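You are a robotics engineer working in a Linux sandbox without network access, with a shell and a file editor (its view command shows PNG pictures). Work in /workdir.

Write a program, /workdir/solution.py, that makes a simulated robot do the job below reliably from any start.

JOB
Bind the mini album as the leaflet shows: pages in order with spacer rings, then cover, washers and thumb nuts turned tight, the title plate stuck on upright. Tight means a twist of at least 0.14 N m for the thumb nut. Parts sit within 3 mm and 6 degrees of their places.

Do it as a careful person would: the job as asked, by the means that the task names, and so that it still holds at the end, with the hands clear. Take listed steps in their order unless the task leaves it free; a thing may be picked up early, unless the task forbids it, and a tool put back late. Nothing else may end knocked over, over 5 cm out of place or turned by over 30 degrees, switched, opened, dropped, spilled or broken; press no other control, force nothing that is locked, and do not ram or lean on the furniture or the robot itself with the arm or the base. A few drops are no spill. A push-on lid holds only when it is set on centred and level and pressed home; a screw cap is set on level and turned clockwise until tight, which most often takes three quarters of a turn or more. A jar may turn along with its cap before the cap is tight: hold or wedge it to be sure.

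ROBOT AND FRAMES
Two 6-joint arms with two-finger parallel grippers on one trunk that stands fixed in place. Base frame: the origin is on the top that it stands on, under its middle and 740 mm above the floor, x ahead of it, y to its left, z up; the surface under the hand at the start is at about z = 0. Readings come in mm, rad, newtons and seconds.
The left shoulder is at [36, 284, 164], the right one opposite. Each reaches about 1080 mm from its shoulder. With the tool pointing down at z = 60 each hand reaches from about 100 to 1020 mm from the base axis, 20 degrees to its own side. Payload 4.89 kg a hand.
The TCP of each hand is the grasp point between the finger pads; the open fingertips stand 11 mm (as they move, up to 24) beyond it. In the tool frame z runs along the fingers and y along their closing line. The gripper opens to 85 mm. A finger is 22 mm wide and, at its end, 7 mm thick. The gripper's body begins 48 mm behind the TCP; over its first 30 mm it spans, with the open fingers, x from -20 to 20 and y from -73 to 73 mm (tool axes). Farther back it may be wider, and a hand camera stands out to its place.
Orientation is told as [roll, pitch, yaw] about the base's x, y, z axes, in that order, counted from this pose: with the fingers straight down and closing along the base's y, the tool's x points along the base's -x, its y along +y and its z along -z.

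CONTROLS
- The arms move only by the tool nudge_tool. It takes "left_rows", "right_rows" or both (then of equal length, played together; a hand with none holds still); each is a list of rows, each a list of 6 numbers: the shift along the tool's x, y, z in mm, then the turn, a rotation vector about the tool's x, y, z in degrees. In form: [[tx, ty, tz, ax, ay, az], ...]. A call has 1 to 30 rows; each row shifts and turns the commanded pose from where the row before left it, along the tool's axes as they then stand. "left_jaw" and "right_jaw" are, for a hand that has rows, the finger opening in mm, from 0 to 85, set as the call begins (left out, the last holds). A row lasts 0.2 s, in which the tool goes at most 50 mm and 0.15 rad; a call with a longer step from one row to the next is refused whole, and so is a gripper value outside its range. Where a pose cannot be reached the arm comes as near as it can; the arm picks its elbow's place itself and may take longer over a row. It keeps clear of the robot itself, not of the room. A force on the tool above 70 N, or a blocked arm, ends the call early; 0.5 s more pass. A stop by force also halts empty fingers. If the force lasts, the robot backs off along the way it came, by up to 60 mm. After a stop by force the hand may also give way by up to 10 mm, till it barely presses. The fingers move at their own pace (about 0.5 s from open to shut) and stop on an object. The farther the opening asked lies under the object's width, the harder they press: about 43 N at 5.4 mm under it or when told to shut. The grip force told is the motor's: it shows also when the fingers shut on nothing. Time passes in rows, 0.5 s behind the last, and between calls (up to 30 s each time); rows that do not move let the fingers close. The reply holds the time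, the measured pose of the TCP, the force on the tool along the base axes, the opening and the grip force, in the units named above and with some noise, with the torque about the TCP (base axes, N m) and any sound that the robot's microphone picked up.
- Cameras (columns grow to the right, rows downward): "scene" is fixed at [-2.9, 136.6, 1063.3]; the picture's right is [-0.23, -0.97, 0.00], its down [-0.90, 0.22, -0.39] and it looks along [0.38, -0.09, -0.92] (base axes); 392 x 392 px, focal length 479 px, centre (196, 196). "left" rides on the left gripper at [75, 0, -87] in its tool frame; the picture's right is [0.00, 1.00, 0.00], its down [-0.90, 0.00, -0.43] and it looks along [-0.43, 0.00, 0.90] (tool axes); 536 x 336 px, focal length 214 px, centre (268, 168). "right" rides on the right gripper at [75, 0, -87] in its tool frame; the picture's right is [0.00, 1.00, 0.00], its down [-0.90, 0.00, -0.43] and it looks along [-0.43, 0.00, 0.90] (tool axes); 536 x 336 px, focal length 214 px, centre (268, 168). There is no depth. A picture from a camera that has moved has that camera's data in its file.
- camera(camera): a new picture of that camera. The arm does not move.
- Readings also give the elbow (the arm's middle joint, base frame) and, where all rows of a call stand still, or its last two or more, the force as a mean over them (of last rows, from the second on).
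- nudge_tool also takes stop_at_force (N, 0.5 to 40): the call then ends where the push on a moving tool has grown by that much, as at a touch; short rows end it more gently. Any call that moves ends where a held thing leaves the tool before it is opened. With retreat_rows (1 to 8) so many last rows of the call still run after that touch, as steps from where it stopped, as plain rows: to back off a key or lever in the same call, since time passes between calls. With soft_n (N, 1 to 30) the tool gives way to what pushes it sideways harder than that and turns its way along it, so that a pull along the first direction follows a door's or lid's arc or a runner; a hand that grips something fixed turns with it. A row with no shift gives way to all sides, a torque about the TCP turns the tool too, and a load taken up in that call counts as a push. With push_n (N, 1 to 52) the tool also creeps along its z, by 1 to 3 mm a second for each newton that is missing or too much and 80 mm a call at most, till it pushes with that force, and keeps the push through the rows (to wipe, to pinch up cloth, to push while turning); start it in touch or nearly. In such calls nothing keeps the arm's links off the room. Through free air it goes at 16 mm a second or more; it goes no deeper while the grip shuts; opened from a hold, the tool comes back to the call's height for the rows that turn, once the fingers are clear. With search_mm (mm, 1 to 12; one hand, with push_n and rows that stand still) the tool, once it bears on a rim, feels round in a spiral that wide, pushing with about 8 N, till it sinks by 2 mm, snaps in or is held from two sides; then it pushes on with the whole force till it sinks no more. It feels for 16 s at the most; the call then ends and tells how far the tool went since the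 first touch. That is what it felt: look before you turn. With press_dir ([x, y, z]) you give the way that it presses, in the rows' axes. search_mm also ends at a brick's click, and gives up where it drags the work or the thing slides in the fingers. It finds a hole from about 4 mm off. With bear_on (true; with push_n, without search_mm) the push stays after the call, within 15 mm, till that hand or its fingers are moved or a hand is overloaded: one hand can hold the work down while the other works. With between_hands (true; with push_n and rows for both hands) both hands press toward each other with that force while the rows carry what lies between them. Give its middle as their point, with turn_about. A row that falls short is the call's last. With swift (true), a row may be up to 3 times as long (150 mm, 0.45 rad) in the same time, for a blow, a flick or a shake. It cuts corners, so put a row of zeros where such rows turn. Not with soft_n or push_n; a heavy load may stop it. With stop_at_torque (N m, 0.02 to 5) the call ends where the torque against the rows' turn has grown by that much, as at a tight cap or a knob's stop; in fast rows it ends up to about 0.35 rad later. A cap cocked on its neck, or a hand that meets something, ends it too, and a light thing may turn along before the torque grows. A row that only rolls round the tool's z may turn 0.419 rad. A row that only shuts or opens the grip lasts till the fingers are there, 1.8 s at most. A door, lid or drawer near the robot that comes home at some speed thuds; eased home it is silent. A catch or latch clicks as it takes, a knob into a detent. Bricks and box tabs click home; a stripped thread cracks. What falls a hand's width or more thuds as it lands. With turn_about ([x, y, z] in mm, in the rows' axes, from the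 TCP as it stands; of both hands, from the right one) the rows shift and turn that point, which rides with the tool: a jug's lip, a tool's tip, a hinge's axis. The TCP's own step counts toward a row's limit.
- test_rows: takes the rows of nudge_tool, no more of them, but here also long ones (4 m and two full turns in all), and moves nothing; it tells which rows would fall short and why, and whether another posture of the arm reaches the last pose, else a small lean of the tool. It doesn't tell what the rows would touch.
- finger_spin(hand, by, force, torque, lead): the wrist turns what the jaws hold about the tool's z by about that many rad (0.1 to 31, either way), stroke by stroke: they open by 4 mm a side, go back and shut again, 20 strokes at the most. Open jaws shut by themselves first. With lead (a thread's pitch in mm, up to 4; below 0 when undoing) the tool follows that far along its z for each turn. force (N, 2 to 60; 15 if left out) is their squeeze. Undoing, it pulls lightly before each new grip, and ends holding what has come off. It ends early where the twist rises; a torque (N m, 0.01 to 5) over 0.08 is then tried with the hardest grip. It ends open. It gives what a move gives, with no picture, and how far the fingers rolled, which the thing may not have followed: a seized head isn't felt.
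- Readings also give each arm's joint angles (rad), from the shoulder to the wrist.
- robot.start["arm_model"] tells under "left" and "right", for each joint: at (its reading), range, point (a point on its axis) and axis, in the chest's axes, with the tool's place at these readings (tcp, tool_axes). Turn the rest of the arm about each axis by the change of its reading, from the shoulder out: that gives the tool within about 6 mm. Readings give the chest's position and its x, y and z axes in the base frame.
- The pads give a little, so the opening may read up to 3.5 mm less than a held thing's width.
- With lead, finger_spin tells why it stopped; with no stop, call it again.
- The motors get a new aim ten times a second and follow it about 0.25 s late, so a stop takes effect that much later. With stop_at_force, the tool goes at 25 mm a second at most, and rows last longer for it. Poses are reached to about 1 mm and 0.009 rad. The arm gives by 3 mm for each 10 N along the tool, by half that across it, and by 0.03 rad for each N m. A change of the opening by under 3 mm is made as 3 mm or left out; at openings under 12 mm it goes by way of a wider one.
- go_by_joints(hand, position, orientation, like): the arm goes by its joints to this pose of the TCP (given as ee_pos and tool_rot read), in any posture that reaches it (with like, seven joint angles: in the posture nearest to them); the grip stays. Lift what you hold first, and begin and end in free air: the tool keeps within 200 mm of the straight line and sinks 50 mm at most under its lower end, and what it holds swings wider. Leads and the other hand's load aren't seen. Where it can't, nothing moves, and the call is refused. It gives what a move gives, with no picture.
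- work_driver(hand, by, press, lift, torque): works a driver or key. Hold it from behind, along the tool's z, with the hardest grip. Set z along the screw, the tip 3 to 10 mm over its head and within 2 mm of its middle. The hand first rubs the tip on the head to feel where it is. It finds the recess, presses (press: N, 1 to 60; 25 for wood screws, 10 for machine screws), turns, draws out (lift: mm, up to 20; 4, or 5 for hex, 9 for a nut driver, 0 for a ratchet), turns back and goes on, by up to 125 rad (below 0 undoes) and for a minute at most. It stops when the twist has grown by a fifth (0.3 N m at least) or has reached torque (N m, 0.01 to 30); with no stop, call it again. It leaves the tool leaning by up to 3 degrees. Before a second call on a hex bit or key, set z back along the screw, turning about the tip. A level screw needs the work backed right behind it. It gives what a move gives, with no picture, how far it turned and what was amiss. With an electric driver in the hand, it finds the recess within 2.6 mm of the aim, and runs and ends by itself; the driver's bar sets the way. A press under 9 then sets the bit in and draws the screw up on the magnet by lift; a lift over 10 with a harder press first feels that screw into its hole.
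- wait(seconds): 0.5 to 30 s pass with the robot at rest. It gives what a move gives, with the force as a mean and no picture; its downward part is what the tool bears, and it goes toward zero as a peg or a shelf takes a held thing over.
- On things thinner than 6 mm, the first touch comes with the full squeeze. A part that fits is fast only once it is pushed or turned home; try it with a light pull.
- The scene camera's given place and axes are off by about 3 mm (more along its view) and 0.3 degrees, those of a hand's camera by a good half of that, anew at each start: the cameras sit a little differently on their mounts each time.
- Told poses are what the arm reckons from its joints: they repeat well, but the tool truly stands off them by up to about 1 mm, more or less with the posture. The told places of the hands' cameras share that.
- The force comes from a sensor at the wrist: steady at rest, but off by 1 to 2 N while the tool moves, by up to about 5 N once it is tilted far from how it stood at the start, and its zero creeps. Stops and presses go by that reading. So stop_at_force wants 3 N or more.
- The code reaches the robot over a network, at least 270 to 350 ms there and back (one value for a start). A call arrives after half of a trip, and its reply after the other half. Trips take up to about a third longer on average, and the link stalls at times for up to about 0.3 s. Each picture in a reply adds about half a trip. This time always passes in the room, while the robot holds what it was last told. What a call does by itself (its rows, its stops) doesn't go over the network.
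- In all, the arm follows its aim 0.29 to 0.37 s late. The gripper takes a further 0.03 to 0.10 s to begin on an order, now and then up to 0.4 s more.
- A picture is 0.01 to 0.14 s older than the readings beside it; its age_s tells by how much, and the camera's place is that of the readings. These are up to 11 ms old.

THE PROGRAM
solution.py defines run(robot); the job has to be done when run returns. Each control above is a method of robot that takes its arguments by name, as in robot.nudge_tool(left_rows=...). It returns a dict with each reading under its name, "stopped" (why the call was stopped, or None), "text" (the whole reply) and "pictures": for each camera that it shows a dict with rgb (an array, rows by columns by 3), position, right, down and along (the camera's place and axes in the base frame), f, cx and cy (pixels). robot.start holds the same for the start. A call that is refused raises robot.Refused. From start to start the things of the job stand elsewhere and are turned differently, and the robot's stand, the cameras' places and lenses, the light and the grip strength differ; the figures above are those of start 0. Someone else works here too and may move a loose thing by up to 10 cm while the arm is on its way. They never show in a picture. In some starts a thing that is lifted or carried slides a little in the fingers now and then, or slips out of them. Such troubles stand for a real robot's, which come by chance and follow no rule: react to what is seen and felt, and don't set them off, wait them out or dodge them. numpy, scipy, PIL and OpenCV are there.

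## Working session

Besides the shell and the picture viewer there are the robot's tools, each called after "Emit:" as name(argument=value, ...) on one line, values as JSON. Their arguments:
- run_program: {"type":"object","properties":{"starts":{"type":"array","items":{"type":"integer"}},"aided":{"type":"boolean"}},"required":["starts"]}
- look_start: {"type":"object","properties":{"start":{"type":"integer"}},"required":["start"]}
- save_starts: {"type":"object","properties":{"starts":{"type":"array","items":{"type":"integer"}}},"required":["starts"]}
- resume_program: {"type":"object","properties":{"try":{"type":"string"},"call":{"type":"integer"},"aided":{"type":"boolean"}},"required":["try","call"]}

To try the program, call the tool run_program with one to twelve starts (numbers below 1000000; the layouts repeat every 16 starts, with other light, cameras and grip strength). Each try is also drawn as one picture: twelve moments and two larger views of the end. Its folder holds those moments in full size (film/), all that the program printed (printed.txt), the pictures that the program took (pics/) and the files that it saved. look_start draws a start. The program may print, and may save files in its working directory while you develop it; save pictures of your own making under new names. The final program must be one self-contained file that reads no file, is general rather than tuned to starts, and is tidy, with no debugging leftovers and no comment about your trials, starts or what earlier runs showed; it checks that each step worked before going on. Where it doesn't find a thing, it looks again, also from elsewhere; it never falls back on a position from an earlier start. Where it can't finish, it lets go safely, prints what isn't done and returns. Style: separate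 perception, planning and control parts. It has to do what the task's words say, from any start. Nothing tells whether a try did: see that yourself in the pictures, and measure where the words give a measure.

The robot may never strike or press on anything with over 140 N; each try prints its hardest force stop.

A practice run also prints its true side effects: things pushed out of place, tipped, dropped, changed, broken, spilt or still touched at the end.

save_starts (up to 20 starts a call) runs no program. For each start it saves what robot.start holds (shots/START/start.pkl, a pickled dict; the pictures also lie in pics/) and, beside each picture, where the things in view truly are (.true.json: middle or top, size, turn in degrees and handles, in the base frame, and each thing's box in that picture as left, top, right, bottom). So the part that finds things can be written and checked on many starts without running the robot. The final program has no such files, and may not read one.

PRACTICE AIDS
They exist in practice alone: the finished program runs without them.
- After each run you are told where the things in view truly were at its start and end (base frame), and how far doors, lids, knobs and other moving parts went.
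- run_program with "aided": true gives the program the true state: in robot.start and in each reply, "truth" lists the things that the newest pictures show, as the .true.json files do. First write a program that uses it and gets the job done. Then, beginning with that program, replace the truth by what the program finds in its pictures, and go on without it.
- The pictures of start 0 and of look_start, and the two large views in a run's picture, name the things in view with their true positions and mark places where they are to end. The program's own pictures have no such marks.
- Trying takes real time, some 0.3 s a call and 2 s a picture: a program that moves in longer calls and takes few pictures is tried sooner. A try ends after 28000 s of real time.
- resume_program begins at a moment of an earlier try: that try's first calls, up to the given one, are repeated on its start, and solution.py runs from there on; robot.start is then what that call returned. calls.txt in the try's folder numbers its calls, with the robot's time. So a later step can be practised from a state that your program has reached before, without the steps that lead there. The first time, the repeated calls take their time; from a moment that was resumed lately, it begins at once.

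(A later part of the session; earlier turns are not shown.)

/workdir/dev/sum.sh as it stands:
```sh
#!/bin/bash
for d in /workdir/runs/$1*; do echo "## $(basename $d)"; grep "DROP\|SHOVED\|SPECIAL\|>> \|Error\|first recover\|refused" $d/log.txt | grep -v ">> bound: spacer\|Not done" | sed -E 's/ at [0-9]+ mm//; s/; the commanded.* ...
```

```bash
cd /workdir && ls && wc -l src/*.py && cat dev/sm.sh && ls runs | tail -12
```

```text
build.sh
dev
pics
runs
shots
solution.py
src
src_039
src_057
src_067
src_076
src_086
start0
view
   130 src/a_head.py
   163 src/b_kit.py
   643 src/c_perception.py
   500 src/d_planning.py
   280 src/e_control.py
   436 src/f_job.py
  2152 total
#!/bin/bash
/workdir/dev/sum.sh $1 ${2:-130} | sed -E 's/spacer //; s/ on the (left|right) post//; s/thumb //; s/\.0([],])/\1/g; s/the left arm stopped: stopped in row [0-9]+ .left hand.: //' | grep -v "bound: .*page\|laid down and taken\|bound: cover" | awk '/SHOVED/{sh=1} /neither/&&sh{sh=0; next} {k=$0; sub(/^\[[^]]*\]/,"",k)} k==p {c++; next} {if(c) print "    (x" c+1 ")"; c=0; print; p=k}' | tr -s ' '
088_start1097
088_start1098
088_start1099
089_start1099
090_start1100
090_start1101
090_start1102
090_start1103
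090_start1104
090_start1105
090_start1106
090_start1107
```

```bash
cd /workdir && cat src/f_job.py
```

```text
# ======================================================================================
# The job
# ======================================================================================

ATTEMPTS = 9


class Unfinished(Exception):
    """The job can't be taken any further."""


def insist(action, *arguments):
    """Do something, and once more if a mishap cuts it short."""
    try:
        action(*arguments)
    except Mishap as mishap:
        print(f"Trying again, as {mishap}")
        action(*arguments)


class Job:
    """Works through the leaflet with one arm at a time, while the other waits out of the way."""

    def __init__(self, robot):
        self.arm, self.other = Arm(robot, "left"), Arm(robot, "right")
        self.other_swing = 0
        self.sheet, *self.to_do = leaflet_steps()       # the uppermost flat part, and what is to come
        self.nuts = [step for step in self.to_do if step.kind is NUT]
        self.layout = self.album = self.grasp = None
        self.is_offered = False                         # whether the part at hand has been brought to its seat

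    def run(self):
        insist(self.find_workplace)
        while self.to_do:
            step = self.to_do[0]
            self.bind(step)
            self.layout.bound.append(Sighting(step.kind, self.album @ step.seat))
            if step is self.nuts[-1]:
                insist(self.check_nuts)
            print(f"bound: {self.to_do.pop(0)}")

    # -- the two arms

    def route_to(self, goal):
        return self.layout.route(self.arm.aim, goal, self.grasp.travel_height if self.grasp else TRAVEL_HEIGHT)

    def travel(self, goal, jaw=None):
        self.arm.move(*self.route_to(goal), jaw=jaw)

    def can_reach(self, *path):
        has_room = not self.layout or all(self.layout.has_room_for_arm(self.arm.side, pose) for pose in path)
        return has_room and self.arm.can_reach(*path)

    def climb(self):
        """Go up to where the way home is free, veering away from the trunk if that hems the arm in."""
        start = self.arm.aim
        for veer in (0, 25, 50, 80):
            above = (start + unit(start.p * (1, 1, 0)) * veer).at_height(max(start.p[2], TRAVEL_HEIGHT))
            if self.can_reach(above, *self.layout.route(above, self.layout.home)):
                self.arm.move(above)
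                return

    def swing_other(self, swing):
        if swing != self.other_swing:
            self.travel(self.layout.home)
            self.other.move(park_pose(self.other.side, swing))
            self.other_swing = swing

    def use_arm(self, side):
        if side != self.arm.side:
            self.swing_other(0)
            self.travel(self.layout.home)
            self.arm.move(park_pose(self.arm.side))
            self.arm, self.other = self.other, self.arm
            self.arm.move(self.layout.home + (40, 0, 80))
            if not self.arm.calibration.done:
                calibrate(self.look_from(survey_poses(self.layout.board, ALBUM_ORBIT)))
            self.measure_album()

    # -- looking

    def look_from(self, poses):
        """Pictures from those of some poses high over the work that the arm can reach."""
        views = []
        for pose in poses:
            way_back = [self.layout.home] if self.layout else []
            for path in ([pose], way_back + [pose])[:1 + len(way_back)]:
                if self.can_reach(*path, *way_back):
                    self.arm.move(*path, jaw=85)
                    views.append(self.arm.look())
                    break
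        return views

    def find_workplace(self):
        self.other.rise(400)
        self.other.move(park_pose(self.other.side))
        self.arm.rise(320)
        views, board = [], None
        for pose in OVERVIEWS:
            if board is None:
                views += self.look_from([pose])
                board = find_board(views)
        if board is None:
            raise Unfinished("the board with the back cover isn't to be seen")
        views += self.look_from(survey_poses(board, SURVEY))
        if not calibrate(views):
            views += self.look_from(survey_poses(board, SECOND_SURVEY))
            calibrate(views)
        self.layout = Layout(refine_board(board, views))
        self.album = self.layout.bound[0].pose @ self.sheet.seat.inv()
        self.take_stock(views, self.layout.board.p, 450)
        self.layout.note_pedestals()
        self.arm.move(self.layout.home)
        self.measure_album()

    def missing_kinds(self):
        """Kinds of which fewer parts are known than are still to be bound."""
        return [kind for kind in LOOSE_KINDS
                if sum(p.kind is kind for p in self.layout.loose) < sum(s.kind is kind for s in self.to_do)]

    def take_stock(self, views, middle, half):
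        """Add the missing parts that some views show around a point to the layout."""
        layout = self.layout
        for strays in (False, True):
            search = Search(views, layout.board, middle, half, layout.bound + layout.loose)
            found = search.run(self.missing_kinds(), strays)
            for part in sorted(found, key=lambda p: -p.score - 0.2 * (surface_height(layout.board, p.middle) > 0)):
                if part.kind in self.missing_kinds() and (not strays or layout.is_plausible(part)):
                    layout.loose.append(part)

    def search(self, poses, middle, half):
        self.swing_other(0)
        self.travel(self.layout.home)
        views = self.look_from(poses)
        self.arm.move(self.layout.home)
        self.take_stock(views, middle, half)

    def search_near(self, place):
        self.search(search_poses(self.layout, place), place, 180)

    def search_everywhere(self, views):
        self.use_arm("left")
        self.search(survey_poses(self.layout.board, views), self.layout.board.p, 480)

    def look_for(self, kind):
        """The loose parts of a kind: first those that lie on other things, then the surest and nearest."""
        for views in (None, SURVEY, SECOND_SURVEY):
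            if views:
                self.search_everywhere(views)
            parts = [p for p in self.layout.loose if p.kind is kind]
            if parts:
                return sorted(parts, key=lambda p: (not self.layout.is_in_the_way(p), not p.is_level, p.score < 0.7,
                                                    apart(p.middle, self.album.p)))
        raise Unfinished(f"no loose {kind.name} is to be seen")

    def view_album(self):
        views = []
        for pose in sorted(album_poses(self.album, self.sheet.seat.p[2]), key=lambda p: apart(p.p, self.arm.aim.p)):
            self.travel(pose, jaw=70)
            views.append(self.arm.look())
        return views

    def fit_seated(self, step, views):
        """A part's sighting at its seat, or None if it isn't seen there."""
        seat = self.album.at_height(0) @ step.seat
        part = fit(step.kind, seat, views, (2, 2, 1, 0, 0, 2 * (not step.kind.is_round)), skip="hole")
        is_there = (is_sure(part, 0.5) and np.linalg.norm(part.pose.p - seat.p) < 2.5
                    and abs(wrap(part.pose.yaw - seat.yaw)) < 4)
        return part if is_there else None

    def measure_album(self, views=None):
        """Measure where the posts stand from the uppermost flat part."""
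        views, guess = views or self.view_album(), self.album.at_height(0) @ self.sheet.seat
        sheet = best_of(fit(self.sheet.kind, guess, views, (5, 5, 1, 0, 0, 3), spans, skip="hole")
                        for spans in ((4, 3, 2, 2), (9, 6, 4, 2)))
        if is_sure(sheet, 0.55):
            self.album = sheet.pose @ self.sheet.seat.inv()

    def is_bound(self, step):
        views = self.view_album()
        if step.kind.is_round or step.kind is PLATE:
            self.measure_album(views)
        part = self.fit_seated(step, views)
        if not part:
            views = self.look_from([look_pose(self.album(step.seat.p), 190, yaw) for yaw in (-50, 50)])
            part = self.fit_seated(step, views)
        if part and not step.kind.is_round and step.kind is not PLATE:
            self.sheet = step
        self.measure_album(views)
        if part and step.kind is PLATE:
            return fills_frame(part.pose, views) and is_upright(part.pose, views)
        return bool(part)

    # -- fetching

    def reachable_grasp(self, grasps, step):
        """The first grasp that the working arm can look at, reach and bring to the album, with its look poses."""
        for grasp in grasps:
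            over_album = (self.album @ step.seat @ grasp.hold.inv()).at_height(TRAVEL_HEIGHT)
            goal = over_album if grasp.suits_album else self.layout.home
            for is_cramped in (False, True):
                far, near = grasp.look_poses(is_cramped)
                has_room = crowding([far], grasp.opening, self.layout.fixtures) < 3 + 10 * is_cramped
                onward = self.layout.route(grasp.pose, goal, grasp.travel_height)
                if has_room and self.can_reach(*self.route_to(far), near, grasp.pose, *onward):
                    return grasp, is_cramped
        return None

    def grasps_to_try(self, part):
        """The grasps for a part, or none when it is time to push it elsewhere."""
        is_stubborn = self.layout.balks(part) % 3 == 2 and not self.layout.is_on_pedestal(part)
        return [] if is_stubborn else self.layout.untried_first(plan_grasps(self.layout, part), part)

    def choose_grasp(self, step):
        """Choose a part, an arm and a grasp, and bring that arm into play."""
        parts = self.look_for(step.kind)
        plans = functools.lru_cache(self.grasps_to_try)
        for side, swing in itertools.product(("left", "right"), (0, 45)) if any(map(plans, parts)) else ():
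            self.use_arm(side)
            self.swing_other(swing)
            for part in parts:
                choice = self.reachable_grasp(plans(part), step)
                if choice:
                    return choice
        self.layout.loose.remove(parts[0])
        self.push_free(parts[0])
        raise Mishap("neither hand could get at it")

    def push_free(self, part):
        """Push a part that can't be grasped out of its nook, and see where it has come to lie."""
        is_hooked = hook(part, self.album) is not None
        strokes = [] if is_hooked else self.layout.untried_first(plan_shoves(self.layout, part), part)
        self.layout.balked.append(part.middle)
        for side in (self.arm.side, self.other.side) if strokes else ():
            self.use_arm(side)
            for start, end in strokes:
                if self.can_reach(*self.route_to(start), end, *self.layout.route(end, self.layout.home)):
                    self.travel(start.at_height(max(part.heights[1] + 30, start.p[2])), jaw=0)
                    shove(self.arm, start, end)
                    self.search_near(end.p)
                    return

    def look_closely(self, grasp, is_cramped):
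        """Measure a part anew from two poses on the way down to it.

        One that fits the first picture alone has been moved in between, unless a search finds it
        in the same place: then it is only hidden from nearby.
        """
        first_seen, views = grasp.part, []
        for n, (spans, least) in enumerate((((7, 5, 3, 2), 0.6), ((4, 3, 2, 2), 0.74))):
            pose = grasp.look_poses(is_cramped)[n]
            above = pose.at_height(max(pose.p[2], TRAVEL_HEIGHT - 15))
            self.arm.move(*([above, pose] if n else self.route_to(pose)), jaw=grasp.opening)
            views.append(self.arm.look())
            part = fit_again(grasp.part, views, spans)
            if is_sure(part, least if grasp.is_square else 0.45) and apart(part.middle, first_seen.middle) < 6:
                grasp.part = part
            elif not (n and grasp.part.score > 0.8 and self.layout.doubts(first_seen)):
                self.layout.doubted.append(first_seen.middle)
                self.search_near(first_seen.middle)
                raise Mishap("it isn't where it was seen")

    def fetch(self, step):
        """Look closely at a part, pick it up and keep the grasp."""
        grasp, is_cramped = self.choose_grasp(step)
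        self.layout.loose.remove(grasp.part)
        self.look_closely(grasp, is_cramped)
        if not grasp.part.is_level:
            grasp = next((g for g in plan_grasps(self.layout, grasp.part) if grasp.resembles(g)), grasp)
        if apart(self.arm.aim.p, grasp.backed_off(35).p) > 12:
            self.travel(grasp.backed_off(35))
        self.grasp = grasp
        take(self.arm, grasp)
        freeing = plan_freeing(self.layout, grasp, self.album)
        if freeing:
            self.arm.move(*freeing, step=3.0)

    def set_down(self):
        """Lay the held part down."""
        grasp, kind = self.grasp, self.grasp.part.kind
        for pose in plan_set_downs(self.layout, grasp):
            above, behind = pose + (0, 0, 20), pose @ Pose((0, 0, -BACKING_OFF - 15))
            if self.can_reach(*self.route_to(above), pose, behind, *self.layout.route(behind, self.layout.home)):
                self.travel(above)
                self.arm.lower(pose.p[2] - (0.5 if kind is PLATE else 3), step=0.8)
                self.arm.move(self.arm.aim + (0, 0, 0.5))
                let_go(self.arm, grasp.width)
                return
        raise Unfinished(f"there is no place to set down the {kind.name}")

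    def is_holding(self):
        """Whether the part is still in the fingers; the opening doesn't tell for the lightly gripped plate."""
        if not self.grasp or not is_gripping(self.arm, self.grasp.width, self.grasp.leeway):
            return False
        return (self.grasp.part.kind is not PLATE or self.arm.grip_force(3) > 0.6
                or fit_in_hand(PLATE, self.grasp.hold, self.arm.look()).score > 0.65)

    def recover(self, step):
        """Get the hand free after a mishap; tells whether the part could be settled on its seat, or else finds it."""
        was_taken = bool(self.grasp)
        if was_taken:
            self.layout.balked.append(self.grasp.part.middle)
        self.arm.set_jaw(None)
        if self.is_holding():
            self.set_down()
            self.is_offered = False
        elif was_taken:
            let_go(self.arm, self.grasp.width)
        self.grasp, last_place = None, self.arm.aim.p
        self.climb()
        if self.is_offered and self.settles(step):
            return True
        if was_taken or self.is_offered:
            self.search_near(last_place)
            if step.kind in self.missing_kinds():
                if not self.is_offered and apart(last_place, self.album(step.seat.p)) < 30 and self.settles(step):
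                    return True
                self.search_everywhere(SURVEY)
        self.measure_album()
        self.is_offered = False
        return False

    # -- binding

    def checked_hold(self):
        """Where the part sits in the fingers by a new picture."""
        kind, hold = self.grasp.part.kind, self.grasp.hold
        part = fit_in_hand(kind, hold, self.arm.look())
        if not self.is_holding() or part.score < 0.4 or np.linalg.norm(part.pose.p - hold.p) > 1.8:
            raise Mishap("it has shifted in the fingers")
        return part.pose

    def put_on(self, step):
        """Carry the held part to the album and let it go on its seat."""
        arm, kind, seat = self.arm, step.kind, self.album @ step.seat
        self.travel((seat @ self.grasp.hold.inv()).at_height(TRAVEL_HEIGHT))
        seated = seat @ self.checked_hold().inv()
        rise = seated.p[2] - step.seat.p[2]
        self.is_offered = True
        if kind is PLATE:
            arm.move(seated + (0, 0, 4))
            arm.lower(seated.p[2] - 0.7)
        else:
            arm.move(seated.at_height(STUD_TOP + rise + 2.5))
            ledges = [STUD_TOP + rise, SHAFT_TOP + rise]
            if kind is NUT:
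                slide_on(arm, kind, ledges[:1], THREAD_START + rise)
            else:       # under a washer the fingertips reach the cover first, and it drops the rest of the way
                slide_on(arm, kind, ledges, seated.p[2] - kind.grip_tips * (kind is WASHER))
        check_grip(arm, kind)
        self.grasp = None
        if kind is NUT:
            self.screw_down(step)
        let_go(arm, kind.grip_width)
        if kind is PLATE:
            self.stick_on(step)

    def nut_pose(self, step):
        return tool(self.album(step.seat.p + (0, 0, NUT.grip_tips + tip_length(NUT.grip_width))), self.album.yaw)

    def screw_down(self, step):
        pose = self.nut_pose(step)
        for _ in range(7):
            if self.arm.spin(THREAD_PITCH, pose + (0, 0, 2.5)) and tighten(self.arm, pose):
                return
        raise Mishap("the nut doesn't turn tight")

    def check_nuts(self):
        """Try both nuts again, since drawing one tight can slacken the other."""
        for step in self.nuts:
            self.travel(self.nut_pose(step), jaw=NUT.grip_width + JAW_ROOM)
            if not tighten(self.arm, self.nut_pose(step)):
                self.screw_down(step)

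    def stick_on(self, step):
        self.arm.set_jaw(0)
        insist(press_on, self.arm, self.album(step.seat.p + (0, 0, PLATE.size[2])), self.album.yaw)

    def settle(self, step):
        """Finish the work on a part that was let go at its seat, in case it is there."""
        if step.kind is PLATE:
            self.travel(self.arm.aim.at_height(TRAVEL_HEIGHT))
            self.stick_on(step)
        elif step.kind is NUT:
            self.travel(self.nut_pose(step) + (0, 0, 4), jaw=NUT.grip_width + JAW_ROOM)
            self.arm.set_jaw(NUT.grip_width - 8)
            if is_gripping(self.arm, NUT.grip_width):
                self.screw_down(step)
            let_go(self.arm, NUT.grip_width)
        else:
            for y in (step.seat.p[1],) if step.kind.is_round else (POST_Y, -POST_Y):
                pose = tool(self.album((0, y, step.seat.p[2] + step.kind.rise + tip_length(ASTRIDE))), self.album.yaw)
                self.travel(pose.at_height(TRAVEL_HEIGHT), jaw=ASTRIDE)
                rub_down(self.arm, pose)

    def settles(self, step):
        with contextlib.suppress(Mishap):
            self.settle(step)
        return self.is_bound(step)

    def bind(self, step):
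        """Bring a part to its seat and see that it is there, mending mishaps on the way."""
        self.is_offered = False
        for attempt in range(ATTEMPTS):
            try:
                if attempt and self.recover(step):
                    return
                self.fetch(step)
                if not self.grasp.suits_album:
                    raise Mishap("it has to be laid down and taken anew")
                self.put_on(step)
                if self.is_bound(step):
                    return
                raise Mishap("it isn't seen on its seat")
            except Mishap as mishap:
                print(f"{step}: {mishap}")
        raise Unfinished(f"the {step} couldn't be bound")

    def withdraw(self):
        """Let go of whatever is held and take the hand clear of the work."""
        if self.layout:
            if self.is_holding():
                self.set_down()
            self.travel(self.layout.home + (0, 0, 100), jaw=60)


def run(robot):
    job = Job(robot)
    for stage in (job.run, job.withdraw):
        try:
            stage()
        except (Unfinished, Mishap, robot.Refused) as reason:
            print(f"Stopped: {reason}")
    print("Not done: " + "; ".join(map(str, job.to_do)) if job.to_do else "The album is bound.")
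```

```bash
cd /workdir && dev/sm.sh 090_start1104 160; ls runs/090_start1104 runs/090_start1104/film; cat dev/win.sh; cat /tmp/f.sh
```

```text
## 090_start1104
[ 504.7] >> Stopped: no loose yellow page is to be seen
runs/090_start1104:
calls.txt
film
film.png
full.txt
log.txt
pics
printed.txt
solution.py
states.pkl
views.pkl

runs/090_start1104/film:
00_0s.png
01_22s.png
02_43s.png
03_99s.png
04_128s.png
05_151s.png
06_191s.png
07_226s.png
08_283s.png
09_353s.png
10_416s.png
11_516s.png
#!/bin/bash
# win.sh RUN t0 t1 [cols]
awk -v a=$2 -v b=$3 '{t=substr($0,2,6)+0; if (t>=a && t<=b) print}' /workdir/runs/$1/log.txt | grep -v "seated\|weigh" | sed -E "s/stock .*(\('[a-z ]*', [^()]*\))\] missing/stock last \1 missing/" | cut -c1-${4:-210}
f () 
{ 
    awk -v a=$2 -v b=$3 '{t=substr($0,2,6)+0; if (t>=a && t<=b) print}' runs/$1/log.txt | grep -v "weigh\|== \|inhand" | sed -E "s/stock .*(\('[a-z ]*', [^()]*\))\] missing/stock last \1 missing/; s/aim\[[^]]*\]//; s/on the (left|right) post at.*mm/\1/; s/ seen [0-9.]+//; s/\('page', \[[^]]*\], [^)]*\), //; s/ +/ /g" | awk -F'off' '$1!=p{print} {p=$1}' | cut -c1-${4:-175}
}
```

```bash
cd /workdir && cat runs/090_start1104/log.txt | cut -c1-200 | tail -60
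```

```text
[ 202.8]    inhand #30 spacer ring [-0.32  0.05 -0.  ] 0.00 {'rim': 0.83, 'hole': 1.0} 0.68 [388.94  43.06  99.29] [('ring', [389.0, 43.0, 101.0], -156.0, 0)]
[ 206.5]    weigh -0.6
[ 213.4]    touch to 86.5 l p[390.5  43.2  88.6] aim[390.57  42.91  88.6 ] yaw -0.0 F[0.4, 0.3, 0.6] Tz 0.01 w 15.6 g 43.0
[ 218.4]    push 2.5 l p[390.9  43.   82.7] aim[390.57  42.91  82.08] yaw -0.0 F[0.1, -0.3, 0.2] Tz 0.01 w 15.6 g 43.1
[ 225.8]    touch to 38.1 l p[390.9  43.   40.3] aim[390.57  42.91  40.3 ] yaw -0.0 F[0.0, 0.1, 0.4] Tz 0.01 w 15.6 g 43.0
[ 232.8]    seated #32 orange page [369.51  84.76  17.68] yaw -0.2 tilt 0 {'outline': 0.86, 'photo': 0.97} seen 1.7 off [-0.2  -0.16  0.48] [('page', [369.0, 84.0, 17.0], -90.0, 0)]
[ 232.8]    seated #32 orange page [369.5   84.76  17.69] yaw -0.2 tilt 0 {'outline': 0.86, 'photo': 0.97} seen 1.7 off [-0.2  -0.16  0.49] [('page', [369.0, 84.0, 17.0], -90.0, 0)]
[ 232.8]    seated #32 spacer ring [388.43  42.98  18.68] yaw -0.2 tilt 0 {'rim': 0.83} seen 1.5 off [0.06 0.29 0.08] [('ring', [389.0, 43.0, 19.0], -155.0, 0)]
[ 232.8]    seated #32 orange page [369.5   84.76  17.68] yaw -0.2 tilt 0 {'outline': 0.86, 'photo': 0.97} seen 1.7 off [-0.   -0.    0.48] [('page', [369.0, 84.0, 17.0], -90.0, 0)]
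[ 232.8]    seated #32 orange page [369.5   84.76  17.68] yaw -0.2 tilt 0 {'outline': 0.86, 'photo': 0.97} seen 1.7 off [-0.    0.    0.48] [('page', [369.0, 84.0, 17.0], -90.0, 0)]
[ 232.8] >> bound: spacer ring on the right post at 15 mm
[ 232.8] == bind call 130 green page at 23 mm
[ 237.6]    again #33 green page [470.22 340.08  21.4 ] yaw 0.1 tilt 0 {'hole': 1.0, 'outline': 1.0, 'photo': 0.74} seen 1.0 moved [-0.16 -0.44  0.46] [('page', [470.0, 340.0, 21.0], -90.0, 0)]
[ 240.0]    again #34 green page [470.33 340.11  20.97] yaw 0.1 tilt 0 {'hole': 1.0, 'outline': 0.98, 'photo': 0.68} seen 1.8 moved [ 0.12  0.03 -0.43] [('page', [470.0, 340.0, 21.0], -90.0, 0)]
[ 248.0]    took green page shift 0.0 l p[464.1 340.3  44.4] aim[464.33 340.1   44.37] yaw 90.0 F[0.1, 0.0, 0.0] Tz 0.01 w 24.2 g 43.0 want [464.33 340.1   44.37]
[ 251.0]    inhand #35 green page [-0.15  0.05  0.  ] -0.04 {'hole': 1.0, 'photo': 0.89, 'outline': 0.91} 0.70 [369.52  84.78  99.28] [('page', [369.0, 84.0, 100.0], -90.0, 0)]
[ 254.7]    weigh -0.1
[ 263.9]    touch to 88.9 l p[364.   84.8  91.6] aim[363.59  84.87  91.6 ] yaw 90.0 F[0.1, 0.1, 1.1] Tz 0.01 w 24.2 g 42.8
[ 268.8]    push 2.5 l p[363.8  84.9  88.3] aim[363.59  84.87  87.67] yaw 90.1 F[0.3, 0.5, -0.2] Tz 0.02 w 24.2 g 43.2
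[ 275.8]    touch to 48.5 l p[363.7  85.2  51. ] aim[363.59  84.87  51.  ] yaw 90.0 F[0.5, 0.1, 1.5] Tz 0.0 w 24.2 g 42.6
[ 285.3]    seated #37 green page [369.62  85.03  28.4 ] yaw 0.1 tilt 0 {'outline': 0.94, 'photo': 0.9} seen 1.7 off [0.12 0.27 0.3 ] [('page', [369.0, 84.0, 28.0], -90.0, 0)]
[ 285.3]    seated #37 green page [369.62  85.03  28.4 ] yaw 0.1 tilt 0 {'outline': 0.94, 'photo': 0.9} seen 1.7 off [0.12 0.27 0.3 ] [('page', [369.0, 84.0, 28.0], -90.0, 0)]
[ 285.3]    seated #37 green page [369.62  85.03  28.4 ] yaw 0.1 tilt 0 {'outline': 0.94, 'photo': 0.9} seen 1.7 off [0.12 0.27 0.3 ] [('page', [369.0, 84.0, 28.0], -90.0, 0)]
[ 285.3] >> bound: green page at 23 mm
[ 285.3] == bind call 156 spacer ring on the left post at 26 mm
[ 290.0]    again #38 spacer ring [387.44 233.4   11.53] yaw -0.0 tilt 0 {'hole': 1.0, 'rim': 1.0} seen 1.0 moved [-0.04  0.07 -0.05] [('ring', [388.0, 233.0, 12.0], 178.0, 0)]
[ 292.3]    again #39 spacer ring [387.45 233.42  11.79] yaw -0.0 tilt 0 {'hole': 1.0, 'rim': 1.0} seen 2.0 moved [0.01 0.02 0.26] [('ring', [388.0, 233.0, 12.0], 178.0, 0)]
[ 300.2]    took spacer ring shift 1.5 l p[389.2 233.4  34. ] aim[388.95 233.42  34.29] yaw -0.1 F[0.5, -0.2, 0.7] Tz 0.02 w 15.6 g 43.1 want [388.95 233.42  34.29]
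[ 302.4]    inhand #40 spacer ring [-0.06  0.04  0.  ] 0.00 {'rim': 0.83, 'hole': 1.0} 0.68 [388.32 126.89  99.69] [('ring', [389.0, 127.0, 100.0], 178.0, 0)]
[ 306.1]    weigh -0.5
[ 312.8]    touch to 86.0 l p[390.  126.9  89.4] aim[390.21 126.96  89.4 ] yaw -0.1 F[0.2, 0.0, 1.0] Tz 0.02 w 15.6 g 43.3
[ 317.8]    push 2.5 l p[390.7 127.1  78.5] aim[390.21 126.96  77.88] yaw -0.1 F[0.6, 0.1, 0.3] Tz 0.03 w 15.6 g 43.2
[ 323.7]    touch to 48.5 l p[390.6 127.   51.4] aim[390.21 126.96  51.4 ] yaw -0.1 F[0.4, -0.2, 0.9] Tz 0.02 w 15.6 g 42.7
[ 330.7] shift 42 [-0.9   0.02  0.36]
[ 330.7]    seated #42 green page [370.14  85.14  28.13] yaw 0.4 tilt 0 {'outline': 0.9, 'photo': 0.74} seen 1.7 off [0.52 0.12 0.03] [('page', [369.0, 85.0, 28.0], -90.0, 0)]
[ 330.7]    seated #42 green page [370.12  85.14  28.13] yaw 0.4 tilt 0 {'outline': 0.9, 'photo': 0.73} seen 1.7 off [0.5  0.12 0.03] [('page', [369.0, 85.0, 28.0], -90.0, 0)]
[ 330.7]    seated #42 spacer ring [389.41 127.12  29.25] yaw 0.4 tilt 0 {'rim': 0.86} seen 1.5 off [ 0.53 -0.14 -0.25] [('ring', [390.0, 127.0, 30.0], 178.0, 0)]
[ 330.7]    seated #42 green page [370.14  85.14  28.13] yaw 0.4 tilt 0 {'outline': 0.9, 'photo': 0.74} seen 1.7 off [-0.    0.    0.03] [('page', [369.0, 85.0, 28.0], -90.0, 0)]
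[ 330.7]    seated #42 green page [370.14  85.14  28.13] yaw 0.4 tilt 0 {'outline': 0.89, 'photo': 0.73} seen 1.7 off [-0.    0.    0.03] [('page', [369.0, 85.0, 28.0], -90.0, 0)]
[ 330.7] >> bound: spacer ring on the left post at 26 mm
[ 330.7] == bind call 181 spacer ring on the right post at 26 mm
[ 335.5]    again #43 spacer ring [280.46 208.27  11.56] yaw 0.0 tilt 0 {'hole': 1.0, 'rim': 1.0} seen 1.0 moved [ 0.06 -0.26  0.02] [('ring', [281.0, 208.0, 12.0], 68.0, 0)]
[ 337.9]    again #44 spacer ring [280.47 208.23  11.78] yaw 0.0 tilt 0 {'hole': 1.0, 'rim': 1.0} seen 2.0 moved [ 0.01 -0.04  0.21] [('ring', [281.0, 208.0, 12.0], 68.0, 0)]
[ 345.6]    took spacer ring shift 1.5 l p[282.1 208.3  33.7] aim[281.97 208.23  34.28] yaw -0.1 F[0.4, 0.3, 0.2] Tz 0.01 w 16.0 g 42.9 want [281.97 208.23  34.28]
[ 348.2]    inhand #45 spacer ring [-0.37  0.11  0.  ] -0.00 {'rim': 0.83, 'hole': 1.0} 0.68 [390.04  43.8  100.22] [('ring', [390.0, 43.0, 101.0], 68.0, 0)]
[ 352.1]    weigh -0.3
[ 361.1]    touch to 85.5 l p[390.4  43.8  88.5] aim[390.59  43.29  88.5 ] yaw 0.5 F[0.2, 0.1, 1.1] Tz 0.01 w 15.6 g 42.6
[ 366.0]    push 2.5 l p[390.9  43.5  82.7] aim[390.59  43.29  82.08] yaw 0.5 F[-0.1, 0.5, 0.0] Tz 0.01 w 15.6 g 43.1
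[ 379.6]    seated #47 green page [370.01  85.51  28.3 ] yaw 0.3 tilt 0 {'outline': 0.87, 'photo': 0.77} seen 1.7 off [-0.13  0.37  0.2 ] [('page', [369.0, 85.0, 28.0], -90.0, 0)]
[ 379.6]    seated #47 green page [370.02  85.51  28.3 ] yaw 0.3 tilt 0 {'outline': 0.87, 'photo': 0.77} seen 1.7 off [-0.12  0.37  0.2 ] [('page', [369.0, 85.0, 28.0], -90.0, 0)]
[ 379.6]    seated #47 spacer ring [389.73  43.57  29.58] yaw 0.3 tilt 0 {'rim': 0.78} seen 1.5 off [ 0.47 -0.05  0.08] [('ring', [390.0, 43.0, 30.0], 68.0, 0)]
[ 379.6]    seated #47 green page [370.01  85.52  28.31] yaw 0.3 tilt 0 {'outline': 0.85, 'photo': 0.77} seen 1.7 off [-0.01  0.    0.21] [('page', [369.0, 85.0, 28.0], -90.0, 0)]
[ 379.6]    seated #47 green page [370.02  85.51  28.3 ] yaw 0.3 tilt 0 {'outline': 0.87, 'photo': 0.77} seen 1.7 off [0.  0.  0.2] [('page', [369.0, 85.0, 28.0], -90.0, 0)]
[ 379.6] >> bound: spacer ring on the right post at 26 mm
[ 379.6] == bind call 207 yellow page at 34 mm
[ 436.9] stock [('late', 369, 339, 19, 0.98, 0), (' nut', 346, 235, 13, 0.95, 0), (' nut', 469, 145, 13, 0.95, 0), ('ring', 200, -139, 12, 0.94, 0), ('over', 470, -169, 16, 0.91, 0), ('page', 265, -16
[ 504.7] stock [('late', 369, 339, 19, 0.98, 0), (' nut', 346, 235, 13, 0.95, 0), (' nut', 469, 145, 13, 0.95, 0), ('ring', 200, -139, 12, 0.94, 0), ('over', 470, -169, 16, 0.91, 0), ('page', 265, -16
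[ 504.7] >> Stopped: no loose yellow page is to be seen
[ 516.1] >> Not done: yellow page at 34 mm; spacer ring on the left post at 36 mm; spacer ring on the right post at 36 mm; purple page at 44 mm; spacer ring on the left post at 47 mm; spacer ring on t
[ 516.1] end, cpu 73.1035277
```

```bash
cd /workdir && grep "stock" runs/090_start1104/log.txt | cut -c1-900; head -40 runs/090_start1104/log.txt | cut -c1-200; ls runs/090_start1104/pics | head -30
```

```text
[  60.5] stock [('ring', 470, 23, 11, 0.99, 0), ('ring', 339, -25, 11, 0.99, 0), ('late', 369, 339, 19, 0.98, 0), ('ring', 280, 208, 11, 0.97, 0), ('ring', 387, 233, 11, 0.96, 0), (' nut', 346, 235, 13, 0.95, 0), (' nut', 469, 145, 13, 0.95, 0), ('ring', 200, -139, 12, 0.94, 0), ('over', 470, -169, 16, 0.91, 0), ('page', 370, -169, 21, 0.9, 0), ('page', 265, -169, 21, 0.89, 0), ('sher', 459, -39, 17, 0.87, 0), ('page', 470, 340, 20, 0.86, 0), ('sher', 459, 210, 17, 0.86, 0), ('ring', 134, 12, 3, 0.96, 0), ('ring', 174, -4, 3, 0.91, 0), ('ring', 574, 354, 3, 0.86, 0)] missing ['yellow page']
[ 436.9] stock [('late', 369, 339, 19, 0.98, 0), (' nut', 346, 235, 13, 0.95, 0), (' nut', 469, 145, 13, 0.95, 0), ('ring', 200, -139, 12, 0.94, 0), ('over', 470, -169, 16, 0.91, 0), ('page', 265, -169, 21, 0.89, 0), ('sher', 459, -39, 17, 0.87, 0), ('sher', 459, 210, 17, 0.86, 0), ('ring', 134, 12, 3, 0.96, 0), ('ring', 174, -4, 3, 0.91, 0), ('ring', 574, 354, 3, 0.86, 0)] missing ['yellow page']
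[ 504.7] stock [('late', 369, 339, 19, 0.98, 0), (' nut', 346, 235, 13, 0.95, 0), (' nut', 469, 145, 13, 0.95, 0), ('ring', 200, -139, 12, 0.94, 0), ('over', 470, -169, 16, 0.91, 0), ('page', 265, -169, 21, 0.89, 0), ('sher', 459, -39, 17, 0.87, 0), ('sher', 459, 210, 17, 0.86, 0), ('ring', 134, 12, 3, 0.96, 0), ('ring', 174, -4, 3, 0.91, 0), ('ring', 574, 354, 3, 0.86, 0)] missing ['yellow page']
[  60.5] calibrate True 16 [-0.8  -0.15  0.64] [ 0.95 -0.56  1.3 ] [-0.08  0.12 -0.13]
[  60.5] stock [('ring', 470, 23, 11, 0.99, 0), ('ring', 339, -25, 11, 0.99, 0), ('late', 369, 339, 19, 0.98, 0), ('ring', 280, 208, 11, 0.97, 0), ('ring', 387, 233, 11, 0.96, 0), (' nut', 346, 235, 1
[  98.1]    seated #17 back cover [370.03  85.41  10.64] yaw 0.1 tilt 0 {'outline': 0.83} seen 2.0 off [-0.   -0.1   0.79] []
[  98.1]    seated #17 back cover [370.03  85.41  10.64] yaw 0.1 tilt 0 {'outline': 0.83} seen 2.0 off [-0.01 -0.1   0.79] []
[  98.1] == bind call 56 orange page at 12 mm
[ 103.3]    again #18 orange page [ 371.06 -169.27   20.98] yaw 0.0 tilt 0 {'hole': 1.0, 'outline': 1.0, 'photo': 1.0} seen 1.0 moved [ 0.33 -0.   -0.13] [('page', [370.0, -170.0, 21.0], -90.0, 0)]
[ 105.6]    again #19 orange page [ 371.12 -169.35   20.94] yaw -0.0 tilt 0 {'hole': 1.0, 'outline': 0.89, 'photo': 1.0} seen 1.8 moved [ 0.05 -0.08 -0.05] [('page', [370.0, -170.0, 21.0], -90.0, 0)]
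[ 113.7]    took orange page shift 0.0 l p[ 365.2 -169.    44. ] aim[ 365.12 -169.35   44.34] yaw -89.8 F[0.8, 0.1, 0.3] Tz -0.01 w 24.2 g 42.6 want [ 365.12 -169.35   44.34]
[ 116.5]    inhand #20 orange page [-0.09 -0.02 -0.  ] -0.05 {'hole': 1.0, 'photo': 0.96, 'outline': 0.91} 0.69 [370.73  85.44  98.56] [('page', [370.0, 85.0, 99.0], -90.0, 0)]
[ 120.2]    weigh -0.2
[ 134.7]    touch to 37.5 l p[364.3  85.5  40. ] aim[364.58  85.81  40.  ] yaw -89.8 F[-0.1, -0.1, 0.9] Tz 0.01 w 24.2 g 43.0
[ 144.2] shift 22 [-0.11  0.07 -1.19]
[ 144.2]    seated #22 orange page [370.34  85.3   17.54] yaw 0.1 tilt 0 {'outline': 0.86, 'photo': 1.0} seen 1.7 off [-0.19 -0.11  0.34] [('page', [370.0, 85.0, 17.0], -90.0, 0)]
[ 144.2]    seated #22 orange page [370.34  85.3   17.54] yaw 0.1 tilt 0 {'outline': 0.86, 'photo': 1.0} seen 1.7 off [-0.2  -0.11  0.34] [('page', [370.0, 85.0, 17.0], -90.0, 0)]
[ 144.2]    seated #22 orange page [370.34  85.3   17.53] yaw 0.1 tilt 0 {'outline': 0.85, 'photo': 1.0} seen 1.7 off [-0.19 -0.11  0.33] [('page', [370.0, 85.0, 17.0], -90.0, 0)]
[ 144.2] >> bound: orange page at 12 mm
[ 144.2] == bind call 80 spacer ring on the left post at 15 mm
[ 148.2]    again #23 spacer ring [470.94  23.48  11.27] yaw 0.0 tilt 0 {'hole': 1.0, 'rim': 1.0} seen 1.0 moved [ 0.32 -0.07 -0.08] [('ring', [471.0, 23.0, 12.0], -134.0, 0)]
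[ 150.6]    again #24 spacer ring [470.96  23.56  10.96] yaw 0.0 tilt 0 {'hole': 1.0, 'rim': 1.0} seen 2.0 moved [ 0.02  0.08 -0.31] [('ring', [471.0, 23.0, 12.0], -134.0, 0)]
[ 158.4]    took spacer ring shift 1.5 l p[472.5  23.3  34. ] aim[472.46  23.56  33.8 ] yaw -0.0 F[0.0, -0.2, 0.3] Tz 0.01 w 16.0 g 43.0 want [472.46  23.56  33.8 ]
[ 160.6]    inhand #25 spacer ring [-0.39  0.11 -0.  ] 0.00 {'rim': 0.89, 'hole': 1.0} 0.68 [389.24 126.61  99.06] [('ring', [389.0, 126.0, 101.0], -134.0, 2)]
[ 164.2]    weigh -0.1
[ 179.8]    touch to 38.5 l p[390.3 126.8  40.2] aim[390.4  127.16  40.2 ] yaw -0.0 F[0.5, 0.3, 0.6] Tz 0.01 w 16.0 g 42.6
[ 186.8]    seated #27 orange page [369.7   84.91  17.46] yaw -0.0 tilt 0 {'outline': 0.87, 'photo': 0.85} seen 1.7 off [-0.64 -0.38  0.26] [('page', [369.0, 84.0, 17.0], -90.0, 0)]
[ 186.8]    seated #27 orange page [369.7   84.91  17.46] yaw -0.0 tilt 0 {'outline': 0.86, 'photo': 0.85} seen 1.7 off [-0.64 -0.38  0.26] [('page', [369.0, 84.0, 17.0], -90.0, 0)]
[ 186.8]    seated #27 spacer ring [388.32 127.01  18.97] yaw -0.0 tilt 0 {'rim': 0.88} seen 1.5 off [-0.39  0.1   0.37] [('ring', [389.0, 127.0, 19.0], -134.0, 0)]
[ 186.8]    seated #27 orange page [369.7   84.91  17.46] yaw -0.0 tilt 0 {'outline': 0.87, 'photo': 0.85} seen 1.7 off [-0.    0.    0.26] [('page', [369.0, 84.0, 17.0], -90.0, 0)]
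[ 186.8]    seated #27 orange page [369.7   84.91  17.46] yaw -0.0 tilt 0 {'outline': 0.86, 'photo': 0.85} seen 1.7 off [-0.   -0.    0.26] [('page', [369.0, 84.0, 17.0], -90.0, 0)]
[ 186.8] >> bound: spacer ring on the left post at 15 mm
[ 186.8] == bind call 105 spacer ring on the right post at 15 mm
[ 190.8]    again #28 spacer ring [340.02 -25.41  11.44] yaw 0.0 tilt 0 {'hole': 1.0, 'rim': 1.0} seen 1.0 moved [ 0.27  0.17 -0.02] [('ring', [340.0, -26.0, 12.0], -156.0, 0)]
[ 193.2]    again #29 spacer ring [340.03 -25.38  11.08] yaw 0.0 tilt 0 {'hole': 1.0, 'rim': 1.0} seen 2.0 moved [ 0.01  0.04 -0.36] [('ring', [340.0, -26.0, 12.0], -156.0, 0)]
[ 200.9]    took spacer ring shift 1.5 l p[342.2 -25.5  33.8] aim[341.53 -25.38  33.8 ] yaw -0.0 F[0.1, 0.1, 0.3] Tz 0.01 w 15.6 g 42.6 want [341.53 -25.38  33.8 ]
[ 202.8]    inhand #30 spacer ring [-0.32  0.05 -0.  ] 0.00 {'rim': 0.83, 'hole': 1.0} 0.68 [388.94  43.06  99.29] [('ring', [389.0, 43.0, 101.0], -156.0, 0)]
[ 206.5]    weigh -0.6
[ 213.4]    touch to 86.5 l p[390.5  43.2  88.6] aim[390.57  42.91  88.6 ] yaw -0.0 F[0.4, 0.3, 0.6] Tz 0.01 w 15.6 g 43.0
[ 218.4]    push 2.5 l p[390.9  43.   82.7] aim[390.57  42.91  82.08] yaw -0.0 F[0.1, -0.3, 0.2] Tz 0.01 w 15.6 g 43.1
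[ 225.8]    touch to 38.1 l p[390.9  43.   40.3] aim[390.57  42.91  40.3 ] yaw -0.0 F[0.0, 0.1, 0.4] Tz 0.01 w 15.6 g 43.0
[ 232.8]    seated #32 orange page [369.51  84.76  17.68] yaw -0.2 tilt 0 {'outline': 0.86, 'photo': 0.97} seen 1.7 off [-0.2  -0.16  0.48] [('page', [369.0, 84.0, 17.0], -90.0, 0)]
[ 232.8]    seated #32 orange page [369.5   84.76  17.69] yaw -0.2 tilt 0 {'outline': 0.86, 'photo': 0.97} seen 1.7 off [-0.2  -0.16  0.49] [('page', [369.0, 84.0, 17.0], -90.0, 0)]
000_left.json
000_left.png
000_right.json
000_right.png
000_scene.json
000_scene.png
007_left.json
007_left.png
011_left.json
011_left.png
014_left.json
014_left.png
018_left.json
018_left.png
021_left.json
021_left.png
025_left.json
025_left.png
029_left.json
029_left.png
032_left.json
032_left.png
036_left.json
036_left.png
039_left.json
039_left.png
043_left.json
043_left.png
046_left.json
046_left.png
```

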